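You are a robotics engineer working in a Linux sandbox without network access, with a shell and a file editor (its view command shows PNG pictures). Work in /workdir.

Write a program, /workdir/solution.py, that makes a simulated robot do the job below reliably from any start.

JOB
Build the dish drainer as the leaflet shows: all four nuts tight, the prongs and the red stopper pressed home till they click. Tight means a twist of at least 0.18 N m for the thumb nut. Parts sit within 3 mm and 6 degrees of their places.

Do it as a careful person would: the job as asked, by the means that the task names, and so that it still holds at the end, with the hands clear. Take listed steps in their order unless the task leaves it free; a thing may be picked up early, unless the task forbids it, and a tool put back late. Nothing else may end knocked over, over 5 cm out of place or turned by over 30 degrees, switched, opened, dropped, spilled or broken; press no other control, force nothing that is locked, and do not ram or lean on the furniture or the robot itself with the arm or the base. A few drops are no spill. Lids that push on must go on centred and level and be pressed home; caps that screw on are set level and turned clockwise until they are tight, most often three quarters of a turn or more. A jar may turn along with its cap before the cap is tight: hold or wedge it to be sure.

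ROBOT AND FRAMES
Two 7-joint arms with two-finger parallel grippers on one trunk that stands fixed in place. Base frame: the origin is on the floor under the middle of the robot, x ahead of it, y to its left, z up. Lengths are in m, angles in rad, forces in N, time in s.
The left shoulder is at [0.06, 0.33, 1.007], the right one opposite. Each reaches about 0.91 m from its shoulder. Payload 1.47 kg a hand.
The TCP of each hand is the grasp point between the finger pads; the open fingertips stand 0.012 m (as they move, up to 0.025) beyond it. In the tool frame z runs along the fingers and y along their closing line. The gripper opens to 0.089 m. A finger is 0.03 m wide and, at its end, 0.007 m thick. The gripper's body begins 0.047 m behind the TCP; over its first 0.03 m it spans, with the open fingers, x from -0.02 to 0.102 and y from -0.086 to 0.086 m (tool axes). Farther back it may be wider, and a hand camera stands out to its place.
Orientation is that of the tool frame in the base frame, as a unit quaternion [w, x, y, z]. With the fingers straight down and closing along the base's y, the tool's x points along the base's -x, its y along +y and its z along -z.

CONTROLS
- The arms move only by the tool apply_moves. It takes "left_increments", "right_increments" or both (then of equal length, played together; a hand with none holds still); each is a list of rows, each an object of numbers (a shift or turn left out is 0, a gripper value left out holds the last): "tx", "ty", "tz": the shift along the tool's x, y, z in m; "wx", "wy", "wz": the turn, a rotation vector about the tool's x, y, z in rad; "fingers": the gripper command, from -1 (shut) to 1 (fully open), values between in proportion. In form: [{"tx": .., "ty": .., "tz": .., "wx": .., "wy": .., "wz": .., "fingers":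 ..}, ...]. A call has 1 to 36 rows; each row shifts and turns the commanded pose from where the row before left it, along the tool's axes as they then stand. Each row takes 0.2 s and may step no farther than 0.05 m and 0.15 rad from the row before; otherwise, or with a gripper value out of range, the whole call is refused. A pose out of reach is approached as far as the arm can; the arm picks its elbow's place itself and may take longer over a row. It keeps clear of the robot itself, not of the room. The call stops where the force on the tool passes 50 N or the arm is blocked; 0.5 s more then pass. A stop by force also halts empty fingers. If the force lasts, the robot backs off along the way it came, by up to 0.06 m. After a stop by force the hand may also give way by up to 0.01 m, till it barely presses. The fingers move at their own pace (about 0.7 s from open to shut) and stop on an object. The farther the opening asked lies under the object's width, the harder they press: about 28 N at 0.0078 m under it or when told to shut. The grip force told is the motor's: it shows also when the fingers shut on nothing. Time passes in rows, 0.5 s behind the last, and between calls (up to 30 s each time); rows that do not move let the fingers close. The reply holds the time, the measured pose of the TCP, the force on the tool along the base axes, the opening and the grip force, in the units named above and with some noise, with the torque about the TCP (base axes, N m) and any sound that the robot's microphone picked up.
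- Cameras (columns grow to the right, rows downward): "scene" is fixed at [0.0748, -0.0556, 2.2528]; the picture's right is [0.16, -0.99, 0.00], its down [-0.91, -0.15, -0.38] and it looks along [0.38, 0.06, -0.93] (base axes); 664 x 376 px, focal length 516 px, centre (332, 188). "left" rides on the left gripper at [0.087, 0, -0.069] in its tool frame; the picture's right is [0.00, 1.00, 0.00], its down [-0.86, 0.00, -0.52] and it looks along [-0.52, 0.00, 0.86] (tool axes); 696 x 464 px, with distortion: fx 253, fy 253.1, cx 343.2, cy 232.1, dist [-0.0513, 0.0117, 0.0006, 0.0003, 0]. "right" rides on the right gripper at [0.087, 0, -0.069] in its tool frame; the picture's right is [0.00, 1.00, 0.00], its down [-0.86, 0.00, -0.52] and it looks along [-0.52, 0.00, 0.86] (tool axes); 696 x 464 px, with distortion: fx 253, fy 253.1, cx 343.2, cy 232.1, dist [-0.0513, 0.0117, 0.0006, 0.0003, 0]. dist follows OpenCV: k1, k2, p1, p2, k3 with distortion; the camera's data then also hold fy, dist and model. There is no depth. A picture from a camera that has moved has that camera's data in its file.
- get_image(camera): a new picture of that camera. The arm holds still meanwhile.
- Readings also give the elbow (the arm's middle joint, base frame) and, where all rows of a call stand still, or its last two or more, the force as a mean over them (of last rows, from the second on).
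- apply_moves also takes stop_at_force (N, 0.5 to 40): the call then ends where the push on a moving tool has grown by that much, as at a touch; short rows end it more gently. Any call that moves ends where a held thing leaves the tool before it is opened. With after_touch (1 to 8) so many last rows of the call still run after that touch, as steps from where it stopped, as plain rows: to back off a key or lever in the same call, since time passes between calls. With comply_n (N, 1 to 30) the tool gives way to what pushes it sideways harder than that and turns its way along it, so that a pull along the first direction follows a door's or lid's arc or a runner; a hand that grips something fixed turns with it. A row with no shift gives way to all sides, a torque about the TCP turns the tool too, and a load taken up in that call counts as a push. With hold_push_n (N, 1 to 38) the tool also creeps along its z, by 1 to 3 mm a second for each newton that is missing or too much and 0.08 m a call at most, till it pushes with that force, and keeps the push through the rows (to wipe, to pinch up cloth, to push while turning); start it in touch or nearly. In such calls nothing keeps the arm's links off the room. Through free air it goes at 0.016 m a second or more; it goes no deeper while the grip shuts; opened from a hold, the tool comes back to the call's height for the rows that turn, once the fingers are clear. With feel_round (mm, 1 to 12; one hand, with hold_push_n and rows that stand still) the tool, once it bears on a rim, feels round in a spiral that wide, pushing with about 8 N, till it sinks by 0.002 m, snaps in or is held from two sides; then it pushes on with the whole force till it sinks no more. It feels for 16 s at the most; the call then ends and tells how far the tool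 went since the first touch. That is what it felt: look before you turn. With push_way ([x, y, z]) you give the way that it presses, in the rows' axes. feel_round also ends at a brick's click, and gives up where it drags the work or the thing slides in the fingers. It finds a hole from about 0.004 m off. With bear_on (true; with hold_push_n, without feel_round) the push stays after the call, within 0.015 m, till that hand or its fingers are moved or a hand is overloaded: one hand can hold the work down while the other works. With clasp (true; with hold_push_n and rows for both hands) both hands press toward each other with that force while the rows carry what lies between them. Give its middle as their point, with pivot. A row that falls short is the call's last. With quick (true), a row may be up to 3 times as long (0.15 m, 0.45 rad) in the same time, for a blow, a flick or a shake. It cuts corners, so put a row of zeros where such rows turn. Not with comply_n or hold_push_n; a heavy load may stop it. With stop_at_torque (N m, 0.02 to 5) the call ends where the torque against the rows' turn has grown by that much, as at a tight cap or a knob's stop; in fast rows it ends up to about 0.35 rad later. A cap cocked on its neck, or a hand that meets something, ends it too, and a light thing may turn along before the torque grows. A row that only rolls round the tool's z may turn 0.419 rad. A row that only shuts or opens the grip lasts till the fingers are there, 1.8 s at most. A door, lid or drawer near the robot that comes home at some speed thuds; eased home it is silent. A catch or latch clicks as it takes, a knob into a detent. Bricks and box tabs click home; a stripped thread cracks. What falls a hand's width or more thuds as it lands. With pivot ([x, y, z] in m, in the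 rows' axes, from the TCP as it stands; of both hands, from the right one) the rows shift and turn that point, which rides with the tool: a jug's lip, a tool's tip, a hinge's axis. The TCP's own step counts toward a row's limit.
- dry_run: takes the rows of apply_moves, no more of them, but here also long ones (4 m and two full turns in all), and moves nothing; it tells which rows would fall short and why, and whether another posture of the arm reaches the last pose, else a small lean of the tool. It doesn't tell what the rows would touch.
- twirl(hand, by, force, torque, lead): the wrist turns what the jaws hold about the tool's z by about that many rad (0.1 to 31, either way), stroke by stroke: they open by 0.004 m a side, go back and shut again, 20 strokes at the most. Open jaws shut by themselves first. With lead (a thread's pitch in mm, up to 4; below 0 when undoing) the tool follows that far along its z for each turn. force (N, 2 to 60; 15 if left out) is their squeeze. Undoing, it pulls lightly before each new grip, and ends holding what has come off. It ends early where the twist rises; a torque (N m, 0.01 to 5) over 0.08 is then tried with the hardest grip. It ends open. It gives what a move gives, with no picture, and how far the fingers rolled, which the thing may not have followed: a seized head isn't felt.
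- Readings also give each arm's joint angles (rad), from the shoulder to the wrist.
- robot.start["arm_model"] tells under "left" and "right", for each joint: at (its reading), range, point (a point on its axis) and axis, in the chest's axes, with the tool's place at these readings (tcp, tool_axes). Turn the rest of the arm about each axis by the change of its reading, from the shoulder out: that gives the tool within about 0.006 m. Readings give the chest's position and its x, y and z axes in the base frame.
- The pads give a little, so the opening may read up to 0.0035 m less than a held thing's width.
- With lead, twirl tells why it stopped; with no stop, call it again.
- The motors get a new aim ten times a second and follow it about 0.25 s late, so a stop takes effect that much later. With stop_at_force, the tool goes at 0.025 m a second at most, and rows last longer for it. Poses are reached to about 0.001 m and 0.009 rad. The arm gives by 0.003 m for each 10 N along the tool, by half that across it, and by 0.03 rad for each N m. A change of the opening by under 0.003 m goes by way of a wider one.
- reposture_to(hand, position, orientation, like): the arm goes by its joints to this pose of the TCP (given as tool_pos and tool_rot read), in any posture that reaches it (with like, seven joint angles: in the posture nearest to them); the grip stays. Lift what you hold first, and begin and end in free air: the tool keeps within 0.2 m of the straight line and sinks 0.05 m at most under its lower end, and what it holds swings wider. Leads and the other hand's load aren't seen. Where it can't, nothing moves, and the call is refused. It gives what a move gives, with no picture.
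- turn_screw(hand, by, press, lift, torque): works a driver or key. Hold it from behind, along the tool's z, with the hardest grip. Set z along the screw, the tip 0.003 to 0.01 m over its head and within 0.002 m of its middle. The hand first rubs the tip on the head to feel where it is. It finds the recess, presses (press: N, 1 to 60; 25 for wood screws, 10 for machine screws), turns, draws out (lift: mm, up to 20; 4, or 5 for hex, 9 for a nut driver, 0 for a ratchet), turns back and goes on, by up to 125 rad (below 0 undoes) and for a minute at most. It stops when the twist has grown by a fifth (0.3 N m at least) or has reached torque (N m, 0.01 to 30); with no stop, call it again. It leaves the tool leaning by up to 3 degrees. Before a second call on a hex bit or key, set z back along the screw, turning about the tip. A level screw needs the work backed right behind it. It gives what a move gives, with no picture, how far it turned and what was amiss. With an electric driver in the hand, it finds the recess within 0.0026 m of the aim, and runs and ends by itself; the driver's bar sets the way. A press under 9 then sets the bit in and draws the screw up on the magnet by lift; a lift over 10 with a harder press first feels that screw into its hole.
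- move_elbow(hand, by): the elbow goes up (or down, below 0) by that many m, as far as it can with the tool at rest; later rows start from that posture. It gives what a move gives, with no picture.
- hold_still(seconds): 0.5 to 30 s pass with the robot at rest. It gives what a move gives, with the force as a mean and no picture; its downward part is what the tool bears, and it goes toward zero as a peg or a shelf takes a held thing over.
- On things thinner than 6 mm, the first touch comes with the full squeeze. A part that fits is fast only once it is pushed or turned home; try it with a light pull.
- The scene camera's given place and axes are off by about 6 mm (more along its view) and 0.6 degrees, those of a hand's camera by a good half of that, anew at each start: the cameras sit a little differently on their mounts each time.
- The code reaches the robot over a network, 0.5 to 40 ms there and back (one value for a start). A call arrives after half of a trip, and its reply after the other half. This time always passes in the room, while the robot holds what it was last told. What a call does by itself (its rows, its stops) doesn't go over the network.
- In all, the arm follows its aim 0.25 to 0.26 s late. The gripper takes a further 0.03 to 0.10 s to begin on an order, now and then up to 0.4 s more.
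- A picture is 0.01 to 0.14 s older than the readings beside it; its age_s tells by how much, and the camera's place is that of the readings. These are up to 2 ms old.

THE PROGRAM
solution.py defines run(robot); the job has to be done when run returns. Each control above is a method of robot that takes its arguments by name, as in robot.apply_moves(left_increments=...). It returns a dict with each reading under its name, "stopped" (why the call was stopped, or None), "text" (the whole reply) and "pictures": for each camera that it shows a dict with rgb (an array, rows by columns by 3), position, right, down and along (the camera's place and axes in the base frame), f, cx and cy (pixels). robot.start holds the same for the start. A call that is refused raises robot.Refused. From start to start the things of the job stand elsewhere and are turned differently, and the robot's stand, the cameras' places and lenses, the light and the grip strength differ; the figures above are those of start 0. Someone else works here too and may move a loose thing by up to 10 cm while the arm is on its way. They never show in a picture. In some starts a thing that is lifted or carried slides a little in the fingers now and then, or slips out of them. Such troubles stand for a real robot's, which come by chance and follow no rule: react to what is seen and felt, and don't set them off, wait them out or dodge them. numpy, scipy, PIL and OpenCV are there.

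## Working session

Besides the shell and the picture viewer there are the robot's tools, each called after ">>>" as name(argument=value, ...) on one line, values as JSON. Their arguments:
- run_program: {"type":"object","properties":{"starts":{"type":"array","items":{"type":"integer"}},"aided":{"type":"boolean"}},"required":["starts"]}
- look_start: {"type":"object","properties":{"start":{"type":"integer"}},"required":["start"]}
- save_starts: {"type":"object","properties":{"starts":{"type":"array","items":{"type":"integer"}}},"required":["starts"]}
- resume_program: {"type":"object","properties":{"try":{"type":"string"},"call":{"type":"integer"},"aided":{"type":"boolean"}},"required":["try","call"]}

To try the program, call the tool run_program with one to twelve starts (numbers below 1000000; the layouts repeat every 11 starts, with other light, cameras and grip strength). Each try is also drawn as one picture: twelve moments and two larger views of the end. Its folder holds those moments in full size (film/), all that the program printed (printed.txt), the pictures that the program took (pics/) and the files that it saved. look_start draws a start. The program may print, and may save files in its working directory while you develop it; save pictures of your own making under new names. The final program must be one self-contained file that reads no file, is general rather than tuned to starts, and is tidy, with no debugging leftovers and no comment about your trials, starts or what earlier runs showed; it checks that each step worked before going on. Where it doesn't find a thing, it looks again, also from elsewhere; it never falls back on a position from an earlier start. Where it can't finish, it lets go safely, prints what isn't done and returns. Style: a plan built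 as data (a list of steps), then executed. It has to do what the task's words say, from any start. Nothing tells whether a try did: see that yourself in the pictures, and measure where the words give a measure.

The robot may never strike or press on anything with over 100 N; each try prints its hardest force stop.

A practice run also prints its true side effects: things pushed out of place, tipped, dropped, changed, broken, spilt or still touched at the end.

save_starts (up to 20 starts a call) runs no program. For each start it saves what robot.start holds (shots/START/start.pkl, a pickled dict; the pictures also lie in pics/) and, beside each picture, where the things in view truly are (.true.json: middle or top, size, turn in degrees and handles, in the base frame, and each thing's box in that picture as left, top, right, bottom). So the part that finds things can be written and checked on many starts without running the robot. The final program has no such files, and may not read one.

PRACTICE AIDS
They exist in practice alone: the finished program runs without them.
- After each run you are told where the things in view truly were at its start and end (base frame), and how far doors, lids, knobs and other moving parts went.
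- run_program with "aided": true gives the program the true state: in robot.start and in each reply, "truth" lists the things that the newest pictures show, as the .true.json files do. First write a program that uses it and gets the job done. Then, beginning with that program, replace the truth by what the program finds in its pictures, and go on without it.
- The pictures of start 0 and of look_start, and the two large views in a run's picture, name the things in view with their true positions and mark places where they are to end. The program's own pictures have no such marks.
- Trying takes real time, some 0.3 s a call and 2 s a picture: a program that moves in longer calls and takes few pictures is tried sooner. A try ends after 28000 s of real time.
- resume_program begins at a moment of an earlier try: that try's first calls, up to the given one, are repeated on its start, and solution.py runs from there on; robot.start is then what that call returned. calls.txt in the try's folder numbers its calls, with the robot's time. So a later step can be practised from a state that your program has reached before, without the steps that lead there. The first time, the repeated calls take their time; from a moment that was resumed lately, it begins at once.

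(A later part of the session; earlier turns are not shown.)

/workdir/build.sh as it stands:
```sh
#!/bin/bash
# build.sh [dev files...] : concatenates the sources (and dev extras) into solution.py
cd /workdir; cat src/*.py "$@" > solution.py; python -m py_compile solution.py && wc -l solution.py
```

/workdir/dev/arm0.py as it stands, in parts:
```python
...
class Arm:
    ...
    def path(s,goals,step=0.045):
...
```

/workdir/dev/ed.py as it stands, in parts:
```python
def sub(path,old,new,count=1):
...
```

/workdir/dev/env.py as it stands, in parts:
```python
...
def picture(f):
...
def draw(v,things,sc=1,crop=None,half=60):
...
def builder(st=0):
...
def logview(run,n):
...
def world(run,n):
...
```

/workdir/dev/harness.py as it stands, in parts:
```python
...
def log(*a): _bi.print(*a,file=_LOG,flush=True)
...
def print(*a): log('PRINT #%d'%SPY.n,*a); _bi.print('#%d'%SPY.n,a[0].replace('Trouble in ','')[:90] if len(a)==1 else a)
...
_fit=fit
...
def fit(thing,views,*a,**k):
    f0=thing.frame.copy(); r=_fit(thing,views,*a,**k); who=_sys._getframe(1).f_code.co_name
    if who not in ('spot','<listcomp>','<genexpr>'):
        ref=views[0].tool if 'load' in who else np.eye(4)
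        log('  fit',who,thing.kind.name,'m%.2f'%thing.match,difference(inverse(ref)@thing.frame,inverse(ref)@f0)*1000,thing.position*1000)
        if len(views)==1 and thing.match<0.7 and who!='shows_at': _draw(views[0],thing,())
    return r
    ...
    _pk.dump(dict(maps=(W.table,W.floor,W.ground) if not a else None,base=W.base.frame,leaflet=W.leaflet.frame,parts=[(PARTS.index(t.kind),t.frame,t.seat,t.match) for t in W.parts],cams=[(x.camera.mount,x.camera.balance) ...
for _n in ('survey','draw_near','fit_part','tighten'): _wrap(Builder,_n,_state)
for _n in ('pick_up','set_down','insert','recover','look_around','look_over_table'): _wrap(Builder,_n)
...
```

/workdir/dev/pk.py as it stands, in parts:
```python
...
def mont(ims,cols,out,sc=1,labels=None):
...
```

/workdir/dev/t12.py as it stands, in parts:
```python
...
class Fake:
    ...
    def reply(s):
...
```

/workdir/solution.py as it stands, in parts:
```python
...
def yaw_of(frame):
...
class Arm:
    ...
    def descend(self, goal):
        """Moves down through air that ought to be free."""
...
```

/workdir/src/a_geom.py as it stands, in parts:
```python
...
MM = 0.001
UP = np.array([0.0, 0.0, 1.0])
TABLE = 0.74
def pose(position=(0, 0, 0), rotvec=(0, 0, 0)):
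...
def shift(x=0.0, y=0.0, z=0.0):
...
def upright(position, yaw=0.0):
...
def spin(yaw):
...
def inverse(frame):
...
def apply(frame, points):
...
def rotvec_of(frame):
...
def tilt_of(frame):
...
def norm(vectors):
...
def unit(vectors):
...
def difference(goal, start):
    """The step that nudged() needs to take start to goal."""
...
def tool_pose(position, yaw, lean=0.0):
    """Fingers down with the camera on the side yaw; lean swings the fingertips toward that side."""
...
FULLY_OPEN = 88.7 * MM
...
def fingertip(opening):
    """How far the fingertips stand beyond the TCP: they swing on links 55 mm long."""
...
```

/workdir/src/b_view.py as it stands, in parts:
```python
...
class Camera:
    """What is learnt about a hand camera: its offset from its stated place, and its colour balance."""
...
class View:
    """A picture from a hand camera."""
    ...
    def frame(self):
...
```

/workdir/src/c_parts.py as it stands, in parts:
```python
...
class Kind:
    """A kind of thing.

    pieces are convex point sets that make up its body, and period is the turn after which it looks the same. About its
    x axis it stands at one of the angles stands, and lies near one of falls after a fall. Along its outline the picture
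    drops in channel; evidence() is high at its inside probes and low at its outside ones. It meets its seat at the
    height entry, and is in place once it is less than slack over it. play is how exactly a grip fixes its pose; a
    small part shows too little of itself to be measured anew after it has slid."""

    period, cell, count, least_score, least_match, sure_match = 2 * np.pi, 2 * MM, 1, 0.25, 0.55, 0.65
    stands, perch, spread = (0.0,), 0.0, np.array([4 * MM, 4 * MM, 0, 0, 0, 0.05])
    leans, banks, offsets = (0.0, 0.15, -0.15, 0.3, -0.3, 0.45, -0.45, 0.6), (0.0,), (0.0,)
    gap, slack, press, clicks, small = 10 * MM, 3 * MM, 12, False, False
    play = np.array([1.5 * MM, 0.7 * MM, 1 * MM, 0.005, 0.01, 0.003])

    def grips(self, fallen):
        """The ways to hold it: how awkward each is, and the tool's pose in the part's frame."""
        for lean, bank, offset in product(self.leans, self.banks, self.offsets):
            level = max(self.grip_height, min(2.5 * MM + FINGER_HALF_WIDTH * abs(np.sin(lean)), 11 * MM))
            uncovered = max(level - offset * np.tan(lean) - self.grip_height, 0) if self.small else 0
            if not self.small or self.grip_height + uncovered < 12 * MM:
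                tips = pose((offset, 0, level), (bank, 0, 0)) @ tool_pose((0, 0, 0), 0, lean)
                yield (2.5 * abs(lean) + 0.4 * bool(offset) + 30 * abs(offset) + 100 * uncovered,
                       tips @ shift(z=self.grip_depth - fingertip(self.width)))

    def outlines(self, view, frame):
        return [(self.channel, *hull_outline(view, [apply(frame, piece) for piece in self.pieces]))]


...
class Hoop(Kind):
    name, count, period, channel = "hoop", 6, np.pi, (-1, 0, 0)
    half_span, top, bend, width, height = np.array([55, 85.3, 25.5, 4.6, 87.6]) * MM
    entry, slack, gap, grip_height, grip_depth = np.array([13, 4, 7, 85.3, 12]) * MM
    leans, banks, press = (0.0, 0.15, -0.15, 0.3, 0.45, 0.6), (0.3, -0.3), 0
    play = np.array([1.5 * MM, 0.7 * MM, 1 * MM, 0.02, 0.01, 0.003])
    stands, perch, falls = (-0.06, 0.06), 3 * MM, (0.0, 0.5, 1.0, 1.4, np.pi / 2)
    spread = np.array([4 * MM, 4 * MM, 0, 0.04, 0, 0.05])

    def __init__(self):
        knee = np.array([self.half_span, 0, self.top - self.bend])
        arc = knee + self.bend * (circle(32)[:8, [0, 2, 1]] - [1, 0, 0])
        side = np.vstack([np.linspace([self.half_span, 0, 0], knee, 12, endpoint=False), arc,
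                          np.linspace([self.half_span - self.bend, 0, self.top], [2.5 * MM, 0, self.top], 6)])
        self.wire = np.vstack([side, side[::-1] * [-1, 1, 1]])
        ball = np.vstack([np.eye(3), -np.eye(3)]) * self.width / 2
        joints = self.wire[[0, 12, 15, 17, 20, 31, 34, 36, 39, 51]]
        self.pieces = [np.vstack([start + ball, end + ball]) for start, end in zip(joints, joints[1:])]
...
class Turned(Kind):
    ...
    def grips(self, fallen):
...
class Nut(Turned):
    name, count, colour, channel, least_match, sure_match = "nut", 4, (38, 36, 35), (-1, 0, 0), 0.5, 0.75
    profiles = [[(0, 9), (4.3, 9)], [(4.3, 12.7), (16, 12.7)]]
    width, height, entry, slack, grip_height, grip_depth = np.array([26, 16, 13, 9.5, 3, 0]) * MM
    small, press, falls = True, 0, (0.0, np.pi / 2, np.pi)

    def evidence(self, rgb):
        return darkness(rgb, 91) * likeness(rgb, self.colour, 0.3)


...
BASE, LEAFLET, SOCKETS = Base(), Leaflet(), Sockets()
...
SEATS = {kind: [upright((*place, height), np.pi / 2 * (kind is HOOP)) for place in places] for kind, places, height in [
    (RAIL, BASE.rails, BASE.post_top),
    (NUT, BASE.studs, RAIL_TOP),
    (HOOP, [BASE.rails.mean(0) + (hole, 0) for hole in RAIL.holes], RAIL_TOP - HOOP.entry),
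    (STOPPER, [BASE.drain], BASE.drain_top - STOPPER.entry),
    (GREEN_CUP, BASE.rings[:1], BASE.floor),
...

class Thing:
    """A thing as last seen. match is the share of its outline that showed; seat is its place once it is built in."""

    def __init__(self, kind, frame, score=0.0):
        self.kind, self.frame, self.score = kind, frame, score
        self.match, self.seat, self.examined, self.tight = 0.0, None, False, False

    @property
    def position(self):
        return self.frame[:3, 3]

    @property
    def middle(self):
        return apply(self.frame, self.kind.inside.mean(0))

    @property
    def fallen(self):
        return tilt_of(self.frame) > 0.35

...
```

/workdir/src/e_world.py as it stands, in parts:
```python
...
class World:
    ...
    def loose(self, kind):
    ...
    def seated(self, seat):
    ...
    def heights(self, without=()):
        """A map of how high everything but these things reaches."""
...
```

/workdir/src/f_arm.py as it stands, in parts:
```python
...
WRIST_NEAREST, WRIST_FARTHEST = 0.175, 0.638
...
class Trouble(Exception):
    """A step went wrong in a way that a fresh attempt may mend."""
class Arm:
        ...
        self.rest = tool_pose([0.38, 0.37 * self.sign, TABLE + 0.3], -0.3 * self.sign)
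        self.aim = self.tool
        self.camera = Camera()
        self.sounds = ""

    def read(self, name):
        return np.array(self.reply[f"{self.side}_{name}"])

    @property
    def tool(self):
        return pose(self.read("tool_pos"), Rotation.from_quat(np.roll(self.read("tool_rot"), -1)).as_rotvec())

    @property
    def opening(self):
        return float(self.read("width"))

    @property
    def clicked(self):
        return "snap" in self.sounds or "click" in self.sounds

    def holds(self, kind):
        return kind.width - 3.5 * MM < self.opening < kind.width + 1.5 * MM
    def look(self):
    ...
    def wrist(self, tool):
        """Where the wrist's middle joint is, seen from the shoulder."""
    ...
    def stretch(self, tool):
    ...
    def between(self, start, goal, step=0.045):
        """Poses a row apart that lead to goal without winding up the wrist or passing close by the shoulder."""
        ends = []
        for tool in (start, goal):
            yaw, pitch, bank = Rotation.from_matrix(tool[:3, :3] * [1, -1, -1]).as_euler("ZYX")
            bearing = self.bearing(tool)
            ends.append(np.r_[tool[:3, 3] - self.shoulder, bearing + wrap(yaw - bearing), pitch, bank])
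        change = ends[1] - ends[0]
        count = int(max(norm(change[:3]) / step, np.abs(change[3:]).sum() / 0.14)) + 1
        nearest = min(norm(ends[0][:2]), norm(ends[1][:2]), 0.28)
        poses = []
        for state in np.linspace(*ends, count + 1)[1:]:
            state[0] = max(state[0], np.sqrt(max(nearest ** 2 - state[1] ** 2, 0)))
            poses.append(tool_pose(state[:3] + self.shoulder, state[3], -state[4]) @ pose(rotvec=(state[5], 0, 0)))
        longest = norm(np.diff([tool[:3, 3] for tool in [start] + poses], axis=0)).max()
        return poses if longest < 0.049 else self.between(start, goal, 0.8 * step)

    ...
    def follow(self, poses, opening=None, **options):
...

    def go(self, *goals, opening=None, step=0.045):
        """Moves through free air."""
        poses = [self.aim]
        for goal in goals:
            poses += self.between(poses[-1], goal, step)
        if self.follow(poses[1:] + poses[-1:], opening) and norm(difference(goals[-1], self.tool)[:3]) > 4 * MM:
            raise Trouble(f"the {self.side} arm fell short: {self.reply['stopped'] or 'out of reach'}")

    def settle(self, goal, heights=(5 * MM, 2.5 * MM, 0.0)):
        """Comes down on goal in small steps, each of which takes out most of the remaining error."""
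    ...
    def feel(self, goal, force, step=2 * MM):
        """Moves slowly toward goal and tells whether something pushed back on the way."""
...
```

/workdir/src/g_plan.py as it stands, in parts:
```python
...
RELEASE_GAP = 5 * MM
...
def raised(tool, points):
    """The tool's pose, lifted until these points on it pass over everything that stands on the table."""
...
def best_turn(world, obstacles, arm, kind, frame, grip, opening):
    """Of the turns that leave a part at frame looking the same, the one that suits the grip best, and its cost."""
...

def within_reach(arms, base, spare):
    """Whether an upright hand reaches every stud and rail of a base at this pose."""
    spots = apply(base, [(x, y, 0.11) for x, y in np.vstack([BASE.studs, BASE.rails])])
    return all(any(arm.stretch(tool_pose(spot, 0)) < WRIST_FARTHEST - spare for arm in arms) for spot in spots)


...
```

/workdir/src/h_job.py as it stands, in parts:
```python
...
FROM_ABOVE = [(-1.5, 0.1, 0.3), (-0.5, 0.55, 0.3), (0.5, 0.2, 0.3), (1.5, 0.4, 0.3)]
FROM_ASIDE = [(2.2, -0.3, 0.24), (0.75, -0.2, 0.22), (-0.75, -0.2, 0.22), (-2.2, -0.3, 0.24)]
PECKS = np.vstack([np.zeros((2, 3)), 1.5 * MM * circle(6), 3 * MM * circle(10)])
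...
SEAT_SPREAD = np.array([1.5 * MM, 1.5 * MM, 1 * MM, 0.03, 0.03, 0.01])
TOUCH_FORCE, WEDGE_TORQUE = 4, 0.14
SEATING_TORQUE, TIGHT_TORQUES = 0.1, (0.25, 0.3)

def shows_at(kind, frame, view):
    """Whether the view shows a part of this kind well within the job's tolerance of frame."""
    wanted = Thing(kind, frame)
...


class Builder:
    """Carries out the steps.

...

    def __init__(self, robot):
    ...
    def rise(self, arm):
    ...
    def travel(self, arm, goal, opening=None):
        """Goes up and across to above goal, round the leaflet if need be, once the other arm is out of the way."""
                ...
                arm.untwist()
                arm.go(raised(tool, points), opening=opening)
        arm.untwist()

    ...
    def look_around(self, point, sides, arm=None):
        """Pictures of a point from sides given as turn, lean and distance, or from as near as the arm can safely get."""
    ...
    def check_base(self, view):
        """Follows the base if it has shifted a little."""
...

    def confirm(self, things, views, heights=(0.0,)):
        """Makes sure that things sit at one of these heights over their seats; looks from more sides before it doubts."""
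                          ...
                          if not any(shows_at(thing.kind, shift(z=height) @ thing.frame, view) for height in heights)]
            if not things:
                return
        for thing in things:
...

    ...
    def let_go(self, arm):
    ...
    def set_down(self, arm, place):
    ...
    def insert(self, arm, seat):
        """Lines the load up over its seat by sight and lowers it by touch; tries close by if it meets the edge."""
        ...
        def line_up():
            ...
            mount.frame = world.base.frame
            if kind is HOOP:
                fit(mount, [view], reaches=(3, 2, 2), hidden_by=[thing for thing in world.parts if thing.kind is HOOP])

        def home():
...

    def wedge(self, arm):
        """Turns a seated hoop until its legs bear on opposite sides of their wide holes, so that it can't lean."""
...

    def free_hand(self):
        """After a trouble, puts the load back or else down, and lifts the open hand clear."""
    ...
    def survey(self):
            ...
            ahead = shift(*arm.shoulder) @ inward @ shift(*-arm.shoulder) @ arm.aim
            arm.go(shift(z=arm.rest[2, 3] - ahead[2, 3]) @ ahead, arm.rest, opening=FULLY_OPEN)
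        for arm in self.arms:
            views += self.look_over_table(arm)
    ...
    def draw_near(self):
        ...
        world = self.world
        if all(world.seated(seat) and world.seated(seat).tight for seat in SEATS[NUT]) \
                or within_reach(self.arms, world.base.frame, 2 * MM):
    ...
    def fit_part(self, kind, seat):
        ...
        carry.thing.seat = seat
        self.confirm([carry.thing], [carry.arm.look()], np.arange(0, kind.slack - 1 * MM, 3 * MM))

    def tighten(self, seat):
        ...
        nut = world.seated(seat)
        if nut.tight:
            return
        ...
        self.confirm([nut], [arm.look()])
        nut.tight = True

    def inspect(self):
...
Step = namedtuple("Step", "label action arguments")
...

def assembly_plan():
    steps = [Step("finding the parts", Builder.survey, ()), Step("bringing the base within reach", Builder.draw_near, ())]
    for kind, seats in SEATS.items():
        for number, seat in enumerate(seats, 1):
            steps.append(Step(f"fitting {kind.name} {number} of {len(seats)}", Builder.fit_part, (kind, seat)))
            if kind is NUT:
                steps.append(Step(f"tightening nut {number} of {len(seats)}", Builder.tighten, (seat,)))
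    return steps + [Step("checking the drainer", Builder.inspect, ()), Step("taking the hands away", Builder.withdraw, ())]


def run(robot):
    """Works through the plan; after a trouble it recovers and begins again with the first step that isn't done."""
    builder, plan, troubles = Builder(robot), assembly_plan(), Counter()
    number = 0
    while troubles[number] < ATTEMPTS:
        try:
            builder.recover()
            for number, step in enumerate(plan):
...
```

```bash
cd /workdir; cat dev/ed.py; cat > tmp/p1.py <<'EOF'
import sys; sys.path.insert(0,'dev')
from ed import *
C,F,G,H='src/c_parts.py','src/f_arm.py','src/g_plan.py','src/h_job.py'
sub(C,'''height entry, and is in place once it is less than slack over it. play is how exactly a grip fixes its pose; a
    small part shows too little of itself to be measured anew after it has slid."""''',
'''height entry, is in place once it is less than slack over it, and then sits near one of the poses slants. play is
    how exactly a grip fixes its pose; a small part shows too little of itself to be measured anew after it has slid."""''')
sub(C,'''    gap, slack, press, clicks, small = 10 * MM, 3 * MM, 12, False, False
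''','''    gap, slack, slants, press, clicks, small = 10 * MM, 3 * MM, [pose()], 12, False, False
''')
sub(C,'''    spread = np.array([4 * MM, 4 * MM, 0, 0.04, 0, 0.05])
''','''    spread = np.array([4 * MM, 4 * MM, 0, 0.04, 0, 0.05])
    slants = [pose((0, 7 * MM * tilt, 0), (tilt, 0, 0)) for tilt in np.linspace(-0.14, 0.14, 7)]
''')
sub(C,'''    small, press, falls = True, 0, (0.0, np.pi / 2, np.pi)
''','''    small, press, falls = True, 0, (0.0, np.pi / 2, np.pi)
    slants = [shift(z=rise * MM) for rise in (0, 3, 6)]
''')
between(C,'class Thing:','    @property\n    def position','''class Thing:
    """A thing as last seen. match is the share of its outline that showed.

    Once it is built in, seat is its place, slant its pose there, and fixed the time when it was tightened or wedged."""

    def __init__(self, kind, frame, score=0.0):
        self.kind, self.frame, self.score = kind, frame, score
        self.match, self.examined = 0.0, False
        self.seat, self.slant, self.fixed = None, pose(), None

''')
sub(F,'''    @property
    def clicked(self):''','''    @property
    def time(self):
        return self.reply["time"]

    @property
    def clicked(self):''')
sub(F,'''        """Poses a row apart that lead to goal without winding up the wrist or passing close by the shoulder."""''',
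'''        """Poses a row apart that lead to goal without winding up the wrist or leaving the arm's reach."""''')
sub(F,'''        poses = []
        for state in np.linspace(*ends, count + 1)[1:]:
            state[0] = max(state[0], np.sqrt(max(nearest ** 2 - state[1] ** 2, 0)))
            poses.append(tool_pose(state[:3] + self.shoulder, state[3], -state[4]) @ pose(rotvec=(state[5], 0, 0)))
''','''        farthest, poses = max(self.stretch(start), self.stretch(goal), WRIST_FARTHEST - 10 * MM), []
        for state in np.linspace(*ends, count + 1)[1:]:
            state[0] = max(state[0], np.sqrt(max(nearest ** 2 - state[1] ** 2, 0)))
            tool = tool_pose(state[:3] + self.shoulder, state[3], -state[4]) @ pose(rotvec=(state[5], 0, 0))
            poses.append(shift(*unit(self.wrist(tool)[:2]) * min(farthest - self.stretch(tool), 0)) @ tool)
''')
sub(F,'''    def go(self, *goals, opening=None, step=0.045):
        """Moves through free air."""
        poses = [self.aim]
        for goal in goals:
            poses += self.between(poses[-1], goal, step)
        if self.follow(poses[1:] + poses[-1:], opening) and norm(difference(goals[-1], self.tool)[:3]) > 4 * MM:
            raise Trouble(f"the {self.side} arm fell short: {self.reply['stopped'] or 'out of reach'}")
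''','''    def go(self, goal, opening=None):
        """Moves through free air."""
        for _ in range(4):
            short = self.follow(self.between(self.aim, goal) + [goal], opening)
            if not short or norm(difference(goal, self.tool) * [1, 1, 1, 0.1, 0.1, 0.1]) < 5 * MM:
                return
            if self.reply["stopped"]:
                break
        raise Trouble(f"the {self.side} arm fell short: {self.reply['stopped'] or 'out of reach'}")
''')
sub(H,'''            arm.go(shift(z=arm.rest[2, 3] - ahead[2, 3]) @ ahead, arm.rest, opening=FULLY_OPEN)
''','''            arm.go(shift(z=arm.rest[2, 3] - ahead[2, 3]) @ ahead, FULLY_OPEN)
            arm.go(arm.rest)
''')
sub(H,'arm.go(raised(tool, points), opening=opening)','arm.go(raised(tool, points), opening)')
between(H,'def shows_at(','class Builder:','''def shows_seated(thing, view):
    """Whether the view shows a part in its seat; if so, notes how it sits there."""
    sightings = []
    for slant in [pose()] if thing.kind is NUT and thing.fixed else thing.kind.slants:
        wanted = Thing(thing.kind, thing.frame @ slant)
        sighting = fit(Thing(thing.kind, wanted.frame), [view], SEAT_SPREAD)
        if sighting.match > 0.5 and norm(sighting.middle - wanted.middle) < 3 * MM \\
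                and tilt_of(inverse(wanted.frame) @ sighting.frame) < 0.06:
            sightings.append(sighting)
    if sightings:
        thing.slant = inverse(thing.frame) @ max(sightings, key=lambda sighting: sighting.match).frame
    return bool(sightings)


''')
between(H,'    def confirm(','            if not things:\n                return','''    def confirm(self, things, views):
        """Makes sure that things sit in their seats; looks from more sides before it doubts that."""
        for sides in ([], FROM_ABOVE, FROM_ASIDE):
            for view in self.look_around(things[0].middle, sides) or views:
                self.check_base(view)
                things = [thing for thing in things if not shows_seated(thing, view)]
''')
between(H,'    def wedge(self, arm):','    def free_hand(self):','')
sub(H,'''        if kind is HOOP:
            self.wedge(carry.arm)
''','')
sub(H,'''[carry.arm.look()], np.arange(0, kind.slack - 1 * MM, 3 * MM))''','[carry.arm.look()])')
sub(H,'world.seated(seat).tight','world.seated(seat).fixed')
sub(H,'        if nut.tight:','        if nut.fixed:')
sub(H,'''        nut.tight = True
''','''        nut.fixed = arm.time

    def straighten(self, seat):
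        """Stands a hoop upright and turns it between loose fingers till its legs bear on opposite sides of their holes.

        The holes are wide and only friction keeps a hoop from leaning, so this is done anew once it has stood a while."""
        hoop, bar = self.world.seated(seat), HOOP.top * UP
        if hoop.fixed and max(arm.time for arm in self.arms) - hoop.fixed < FRESH_TIME:
            return
        arm, grip = plan_hoop_grip(self.world, self.arms, hoop, self.busy)
        self.travel(arm, hoop.frame @ grip, HOOP.width + 2 * RELEASE_GAP)
        self.confirm([hoop], [arm.look()])
        over = shift(*apply(hoop.frame @ hoop.slant, bar)[:2] - apply(hoop.frame, bar)[:2]) @ hoop.frame @ grip
        self.travel(arm, over, HOOP.width + 2 * RELEASE_GAP)
        if arm.feel(over, TOUCH_FORCE, 5 * MM):
            raise Trouble("the fingers met something beside the hoop")
        arm.follow(arm.between(arm.aim, shift(z=2.5 * MM) @ hoop.frame @ grip, 4 * MM), 8 * MM)
        arm.settle(hoop.frame @ grip, [0])
        centre = shift(*apply(arm.aim @ inverse(grip), bar))
        arm.follow([centre @ spin(angle) @ inverse(centre) @ arm.aim for angle in np.r_[0.04, 0.08:0.2:0.008]],
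                   stop_at_torque=WEDGE_TORQUE)
        arm.grip(HOOP.width + 2 * RELEASE_GAP)
        self.rise(arm)
        self.confirm([hoop], [arm.look()])
        if tilt_of(hoop.slant) > 0.04:
            raise Trouble("the hoop still leans")
        hoop.fixed = arm.time
''')
sub(H,'TOUCH_FORCE, WEDGE_TORQUE = 4, 0.14','TOUCH_FORCE, WEDGE_TORQUE, FRESH_TIME = 4, 0.1, 90')
sub(G,'''def within_reach(''','''def plan_hoop_grip(world, arms, hoop, busy):
    """An arm, and a grip in the hoop's frame, that has the pads upright on both sides of the hoop's bar."""
    obstacles, options = world.obstacles([thing for thing in world.parts if thing.kind is HOOP]), []
    for arm, lean in product(arms, HOOP.leans):
        grip = tool_pose(HOOP.top * UP, 0, lean) @ shift(z=HOOP.grip_depth - fingertip(HOOP.width))
        cost, turn = best_turn(world, obstacles, arm, HOOP, hoop.frame, grip, HOOP.width + 2 * RELEASE_GAP)
        if turn is not None:
            options.append((cost + 2.5 * abs(lean) + (arm is not busy), arm, turn @ grip))
    if not options:
        raise Trouble("no hand can get at the hoop")
    return min(options, key=lambda option: option[0])[1:]


def within_reach(''')
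between(H,'def assembly_plan():','def run(robot):','''def assembly_plan():
    steps = [Step("finding the parts", Builder.survey, ()), Step("bringing the base within reach", Builder.draw_near, ())]
    straightening = []
    for kind, seats in SEATS.items():
        for number, seat in enumerate(seats, 1):
            name = f"{kind.name} {number} of {len(seats)}"
            steps.append(Step(f"fitting {name}", Builder.fit_part, (kind, seat)))
            if kind is NUT:
                steps.append(Step(f"tightening {name}", Builder.tighten, (seat,)))
            if kind is HOOP:
                straightening.append(Step(f"straightening {name}", Builder.straighten, (seat,)))
                steps += straightening[-1:] + (straightening if seat is seats[-1] else [])
    return [*steps, Step("checking the drainer", Builder.inspect, ()), *straightening,
            Step("taking the hands away", Builder.withdraw, ())]


''')
EOF
python tmp/p1.py; grep -n "def assembly_plan" -B3 -A22 src/h_job.py | head -40; grep -n "class Thing" -A14 src/c_parts.py; grep -n "\.go(" src/*.py
```

```text
def sub(path,old,new,count=1):
    path='/workdir/'+path; s=open(path).read()
    assert s.count(old)>=1,('missing',path,old[:70])
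    assert count==0 or s.count(old)==count,('ambiguous',path,old[:70],s.count(old))
    open(path,'w').write(s.replace(old,new))
def between(path,start,end,new):
    path='/workdir/'+path; s=open(path).read()
    assert s.count(start)==1,('start',path,start,s.count(start))
    i=s.index(start); j=s.index(end,i+1) if end else len(s)
    open(path,'w').write(s[:i]+new+s[j:])
477-ATTEMPTS = 8
478-
479-
480:def assembly_plan():
481-    steps = [Step("finding the parts", Builder.survey, ()), Step("bringing the base within reach", Builder.draw_near, ())]
482-    straightening = []
483-    for kind, seats in SEATS.items():
484-        for number, seat in enumerate(seats, 1):
485-            name = f"{kind.name} {number} of {len(seats)}"
486-            steps.append(Step(f"fitting {name}", Builder.fit_part, (kind, seat)))
487-            if kind is NUT:
488-                steps.append(Step(f"tightening {name}", Builder.tighten, (seat,)))
489-            if kind is HOOP:
490-                straightening.append(Step(f"straightening {name}", Builder.straighten, (seat,)))
491-                steps += straightening[-1:] + (straightening if seat is seats[-1] else [])
492-    return [*steps, Step("checking the drainer", Builder.inspect, ()), *straightening,
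493-            Step("taking the hands away", Builder.withdraw, ())]
494-
495-
496-def run(robot):
497-    """Works through the plan; after a trouble it recovers and begins again with the first step that isn't done."""
498-    builder, plan, troubles = Builder(robot), assembly_plan(), Counter()
499-    number = 0
500-    while troubles[number] < ATTEMPTS:
501-        try:
502-            builder.recover()
269:class Thing:
270-    """A thing as last seen. match is the share of its outline that showed.
271-
272-    Once it is built in, seat is its place, slant its pose there, and fixed the time when it was tightened or wedged."""
273-
274-    def __init__(self, kind, frame, score=0.0):
275-        self.kind, self.frame, self.score = kind, frame, score
276-        self.match, self.examined = 0.0, False
277-        self.seat, self.slant, self.fixed = None, pose(), None
278-
279-    @property
280-    def position(self):
281-        return self.frame[:3, 3]
282-
283-    @property
src/h_job.py:49:            arm.go(shift(z=lift) @ arm.aim if self.load else backed_off(arm.aim, lift))
src/h_job.py:69:                arm.go(raised(tool, points), opening)
src/h_job.py:347:            arm.go(shift(z=arm.rest[2, 3] - ahead[2, 3]) @ ahead, FULLY_OPEN)
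src/h_job.py:348:            arm.go(arm.rest)
src/h_job.py:438:                arm.go(start)
```

```bash
cd /workdir; sed -i "s/who!='shows_at'/who!='shows_seated'/; s/if who not in ('spot','<listcomp>','<genexpr>'):/if who not in ('spot','<listcomp>','<genexpr>','shows_seated'):/; s/for _n in ('survey','draw_near','fit_part','tighten')/for _n in ('survey','draw_near','fit_part','tighten','straighten')/" dev/harness.py
cat >> dev/harness.py <<'EOF'
_ss=shows_seated
def shows_seated(t,v):
    r=_ss(t,v); s=_fit(Thing(t.kind,t.frame@t.slant),[v],SEAT_SPREAD*0.1)
    log('  seated',t.kind.name,r,'m%.2f'%s.match,difference(t.slant,pose())*1000); return r
EOF
cat > dev/t15.py <<'EOF'
exec(open('/workdir/dev/env.py').read())
def test(v,W,idx,tag):
    b=fit(Thing(BASE,W.base.frame),[v],0.4*BASE.spread,None,(4,3,2,2),[t for t in W.parts if t.seat is not None])
    out=[]
    for i in idx:
        t=Thing(HOOP,b.frame@SEATS[HOOP][i]); t0=time.time(); r=shows_seated(t,v); s=fit(Thing(HOOP,t.frame@t.slant),[v],SEAT_SPREAD*.1)
        out.append('%d:%s m%.2f tilt %.1f/%.1f top %.1f'%(i,'Y' if r else 'n',s.match,*np.degrees(rotvec_of(t.slant)[:2]),apply(t.slant,HOOP.top*UP)[1]*1000))
    print(tag,' | '.join(out))
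S=state('015_start143',566); W=world('015_start143',566); c=Camera(); c.mount,c.balance=S['cams'][1]
fs=sorted(glob.glob('/workdir/runs/016_start143/pics/*right.png'),key=lambda f:int(os.path.basename(f).split('_')[0]))[-6:]
vs=[View(picture(f),c,0.016) for f in fs]
for v in vs: test(v,W,range(4),'x')
for n in (570,572,575,579,582,585,588,592,595): test(logview('015_start143',n),W,range(4),n)
W=world('015_start149',534)
for n in (534,539,542,545,548): test(logview('015_start149',n),W,range(3),n)
mont([draw(v,[]) for v in vs[::2]+vs[1:2]],2,'/workdir/tmp/m.png',1)
EOF
python dev/t15.py
```

```text
x 0:Y m0.89 tilt 2.0/-0.1 top -2.2 | 1:Y m0.91 tilt -1.6/-0.5 top 3.3 | 2:Y m0.81 tilt 0.1/0.1 top -0.5 | 3:n m0.17 tilt 0.0/0.0 top 0.0
x 0:Y m0.86 tilt 1.5/-0.2 top -1.8 | 1:Y m0.90 tilt -2.2/-0.2 top 3.9 | 2:Y m0.91 tilt 0.6/-0.4 top -0.3 | 3:n m0.13 tilt 0.0/0.0 top 0.0
x 0:Y m0.91 tilt 2.1/-0.2 top -2.0 | 1:Y m0.91 tilt -2.6/-0.6 top 3.7 | 2:Y m0.79 tilt 7.3/-0.6 top -9.7 | 3:n m0.17 tilt 0.0/0.0 top 0.0
x 0:Y m0.86 tilt 1.6/-0.2 top -2.0 | 1:Y m0.89 tilt -2.2/-0.3 top 3.9 | 2:Y m0.92 tilt 7.3/0.1 top -9.8 | 3:n m0.13 tilt 0.0/0.0 top 0.0
x 0:Y m0.90 tilt 2.1/-0.2 top -2.0 | 1:Y m0.87 tilt -2.3/-0.6 top 3.7 | 2:Y m0.87 tilt -7.2/-0.6 top 10.5 | 3:n m0.17 tilt 0.0/0.0 top 0.0
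x 0:Y m0.86 tilt 1.6/-0.1 top -2.0 | 1:Y m0.83 tilt -2.2/-0.2 top 3.8 | 2:Y m0.92 tilt -7.8/-0.4 top 10.6 | 3:n m0.13 tilt 0.0/0.0 top 0.0
570 0:Y m0.85 tilt -0.0/-0.3 top 0.6 | 1:Y m0.92 tilt 0.4/-0.3 top -0.3 | 2:Y m0.83 tilt 7.7/-0.0 top -9.8 | 3:n m0.17 tilt 0.0/0.0 top 0.0
572 0:Y m0.94 tilt 0.0/-0.4 top 0.2 | 1:Y m0.91 tilt 0.4/-0.5 top -0.3 | 2:Y m0.81 tilt 7.9/-0.1 top -9.8 | 3:n m0.34 tilt 0.0/0.0 top 0.0
575 0:Y m0.95 tilt -0.1/-0.5 top 0.2 | 1:Y m0.97 tilt 0.5/-0.5 top -0.3 | 2:Y m0.98 tilt 7.6/-0.5 top -9.8 | 3:n m0.38 tilt 0.0/0.0 top 0.0
579 0:Y m0.81 tilt 0.0/-0.8 top 0.3 | 1:Y m0.98 tilt 0.5/0.1 top -0.1 | 2:Y m0.99 tilt 7.9/0.1 top -9.7 | 3:n m0.26 tilt 0.0/0.0 top 0.0
582 0:Y m0.99 tilt -0.0/-0.7 top 0.3 | 1:Y m0.85 tilt 0.4/-0.9 top -0.2 | 2:Y m0.75 tilt 8.0/0.1 top -9.8 | 3:n m0.39 tilt 0.0/0.0 top 0.0
585 0:Y m0.88 tilt -0.4/-0.7 top 0.2 | 1:Y m0.92 tilt 0.3/-0.6 top -0.3 | 2:Y m0.94 tilt 7.7/-0.3 top -9.8 | 3:n m0.13 tilt 0.0/0.0 top 0.0
588 0:Y m0.92 tilt 0.1/0.5 top 0.3 | 1:Y m0.98 tilt 0.4/0.0 top -0.1 | 2:Y m0.95 tilt 7.0/0.0 top -9.5 | 3:n m0.17 tilt 0.0/0.0 top 0.0
592 0:Y m0.72 tilt 0.2/-0.1 top 0.2 | 1:Y m0.76 tilt 0.6/-0.8 top -0.3 | 2:Y m0.95 tilt 7.8/-0.1 top -9.9 | 3:n m0.17 tilt 0.0/0.0 top 0.0
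595 0:Y m0.82 tilt 0.0/-0.5 top 0.5 | 1:Y m0.86 tilt 0.3/-0.6 top -0.1 | 2:Y m0.98 tilt 7.6/0.3 top -9.7 | 3:n m0.26 tilt 0.0/0.0 top 0.0
534 0:Y m0.82 tilt 0.1/0.0 top -0.3 | 1:Y m0.91 tilt 7.6/-0.2 top -9.9 | 2:n m0.20 tilt 0.0/0.0 top 0.0
539 0:Y m0.90 tilt 0.3/0.4 top -1.2 | 1:Y m0.81 tilt 7.9/-0.2 top -10.6 | 2:n m0.37 tilt 0.0/0.0 top 0.0
542 0:Y m0.97 tilt 0.5/0.0 top -1.3 | 1:Y m0.75 tilt 7.8/0.3 top -10.5 | 2:n m0.37 tilt 0.0/0.0 top 0.0
545 0:Y m0.63 tilt 2.0/-0.9 top -1.2 | 1:Y m0.92 tilt 8.0/0.1 top -10.4 | 2:n m0.31 tilt 0.0/0.0 top 0.0
548 0:Y m0.86 tilt 0.3/0.2 top -1.2 | 1:Y m0.88 tilt 8.0/0.1 top -10.5 | 2:n m0.38 tilt 0.0/0.0 top 0.0
```

```bash
cd /workdir; grep "spot stopper" runs/015_start149/log.txt; cat > dev/t16.py <<'EOF'
exec(open('/workdir/dev/env.py').read())
W=world('015_start149',511); B=builder(149); B.world=W
W.parts=[t for t in W.parts if t.kind is not HOOP or t.seat is not None]
st=W.loose(STOPPER)[0]; print(st.middle,st.frame[:3,2],st.match)
for tilt in (0.95,1.57):
  for yaw in np.arange(8)*np.pi/4:
    st.frame=upright((0.767,-0.476,0.7516),yaw)@pose(rotvec=(tilt,0,0))@shift(*-STOPPER.inside.mean(0))
    ob=W.obstacles([st]); arm=B.arms[1]; res=[]
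    for lean,(e,grip) in zip(np.arange(-3,3.1,0.125),STOPPER.grips(True)):
        c,t=best_turn(W,ob,arm,STOPPER,st.frame,grip,STOPPER.width+0.01)
        if t is not None: res.append((round(lean,2).item(),round(float(c),1)))
    print(tilt,round(yaw,2),st.frame[:3,2],len(res),[r for r in res if abs(r[0])<1.3][:12])
m=np.clip((W.heights()-TABLE)*8000,0,255).astype(np.uint8); cv2.imwrite('/workdir/tmp/m.png',m.T[::-1,::-1])
EOF
python dev/t16.py
```

```text
  spot stopper [ 760.3 -477.8  745.5] T50 s0.80 m0.80
[ 0.77 -0.48  0.75] [0.77 0.07 0.64] 0.7956920359438906
0.95 0.0 [ 0.   -0.81  0.58] 0 []
0.95 0.79 [ 0.58 -0.58  0.58] 2 [(0.88, 4.1), (1.0, 3.1)]
0.95 1.57 [ 0.81 -0.    0.58] 4 [(1.12, 1.2), (1.25, 1.0)]
0.95 2.36 [0.58 0.58 0.58] 0 []
0.95 3.14 [0.   0.81 0.58] 0 []
0.95 3.93 [-0.58  0.58  0.58] 0 []
0.95 4.71 [-0.81  0.    0.58] 4 [(-0.75, 0.7), (-0.62, 1.0), (-0.5, 1.0), (-0.38, 10.3)]
0.95 5.5 [-0.58 -0.58  0.58] 0 []
1.57 0.0 [ 0. -1.  0.] 0 []
1.57 0.79 [ 0.71 -0.71  0.  ] 0 []
1.57 1.57 [ 1. -0.  0.] 5 []
1.57 2.36 [0.71 0.71 0.  ] 0 []
1.57 3.14 [0. 1. 0.] 0 []
1.57 3.93 [-0.71  0.71  0.  ] 0 []
1.57 4.71 [-1.  0.  0.] 5 [(-1.25, 3.0), (-1.12, 8.0), (-1.0, 10.2)]
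1.57 5.5 [-0.71 -0.71  0.  ] 0 []
```

```bash
cd /workdir; cat > tmp/p2.py <<'EOF'
import sys; sys.path.insert(0,'dev')
from ed import *
H='src/h_job.py'
between(H,'    def set_down(self, arm, place):','        self.let_go(arm)\n        thing.examined','''    def set_down(self, arm, place):
        """Lowers the load on a place; a hoop is worked back into its holder."""
        thing = self.load
        if thing.kind is HOOP:
            place = shift(z=-10 * MM) @ upright(apply(place, 10 * MM * UP), yaw_of(place))
        tool = place @ inverse(self.hold)
        self.travel(arm, tool)
        arm.descend(shift(z=35 * MM) @ tool)
        for offset in PECKS:
            arm.settle(shift(*offset + 25 * MM * UP) @ tool)
            arm.feel(shift(z=-40 * MM) @ arm.aim, TOUCH_FORCE, 3 * MM)
            if thing.kind is not HOOP or arm.tool[2, 3] < tool[2, 3] + 6 * MM:
                break
''')
EOF
python tmp/p2.py; cat > dev/flake.py <<'EOF'
import ast,builtins,sys
src=open(sys.argv[1]).read(); t=ast.parse(src)
stored={n.id for n in ast.walk(t) if isinstance(n,ast.Name) and isinstance(n.ctx,ast.Store)}|{n.name for n in ast.walk(t) if isinstance(n,(ast.FunctionDef,ast.ClassDef,ast.ExceptHandler))}|{n.arg for n in ast.walk(t) if isinstance(n,ast.arg)}|{a.asname or a.name for n in ast.walk(t) if isinstance(n,(ast.Import,ast.ImportFrom)) for a in n.names}
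loaded={n.id for n in ast.walk(t) if isinstance(n,ast.Name) and isinstance(n.ctx,ast.Load)}; attrs={n.attr for n in ast.walk(t) if isinstance(n,ast.Attribute) and isinstance(n.ctx,ast.Load)}
sattrs={n.attr for n in ast.walk(t) if isinstance(n,ast.Attribute) and isinstance(n.ctx,ast.Store)}
print('undefined',loaded-stored-set(dir(builtins))); print('unused',(stored|sattrs)-loaded-attrs-{None,'_','__init__','run'})
import numpy,cv2; from scipy.spatial.transform import Rotation
known=set().union(*map(dir,(numpy,numpy.ndarray,numpy.linalg,numpy.random,numpy.random.Generator,cv2,Rotation,list,dict,str,set)))
print('attrs?',attrs-stored-sattrs-known); print('long lines',[i+1 for i,l in enumerate(src.split('\n')) if len(l)>125])
EOF
./build.sh; python dev/flake.py solution.py; ./build.sh dev/harness.py
```

```text
1760 solution.py
undefined set()
unused set()
attrs? {'label', 'reposture_to', 'get_image', 'arguments', 'apply_moves', 'Refused'}
long lines [361, 847, 1380]
1851 solution.py
```

```bash
cd /workdir; for r in runs/014_* runs/015_*; do echo $r $(stat -c '%w' $r | cut -c12-19) $(stat -c '%y' $r/log.txt | cut -c12-19) $(stat -c '%y' $r/film.png | cut -c12-19) $(ls -tr $r/pics | head -1 | xargs -I{} stat -c '%y' $r/pics/{} | cut -c12-19) $(tail -1 $r/log.txt | cut -c1-10) $(tail -1 $r/calls.txt); done; grep -c pic runs/014_start138/log.txt; df -h /workdir | tail -1
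```

```text
runs/014_start130 16:33:39 16:35:07 00:00:00 00:00:00 real 87.30 34 62.4 s apply_moves
runs/014_start131 16:32:27 16:37:41 00:00:00 00:00:00 real 312.9 127 239.2 s get_image
runs/014_start132 16:33:09 16:37:09 00:00:00 00:00:00 real 238.8 92 165.8 s apply_moves
runs/014_start133 16:33:02 16:58:30 00:00:00 00:00:00 real 1526. 551 842.9 s apply_moves
runs/014_start134 16:33:16 16:37:02 00:00:00 00:00:00 real 224.2 54 102.7 s apply_moves
runs/014_start135 16:32:27 16:35:48 00:00:00 00:00:00 real 199.7 80 150.6 s get_image
runs/014_start136 16:33:43 16:58:09 00:00:00 00:00:00 real 1464. 606 798.0 s get_image
runs/014_start137 16:32:26 16:35:42 00:00:00 00:00:00 real 194.5 81 153.8 s get_image
runs/014_start138 16:32:26 17:10:08 00:00:00 00:00:00 real 2260. 934 1240.1 s get_image
runs/014_start139 16:33:33 16:36:43 00:00:00 00:00:00 real 188.8 82 154.7 s get_image
runs/014_start140 16:32:59 16:36:05 00:00:00 00:00:00 real 184.4 72 137.3 s apply_moves
runs/015_start143 18:21:13 19:18:35 00:00:00 00:00:00 real 3441. 1422 1840.6 s apply_moves
runs/015_start149 18:21:13 18:47:25 00:00:00 00:00:00 real 1570. 598 920.2 s apply_moves
188
/dev/vda        252G  2.8G   79G   4% /
```

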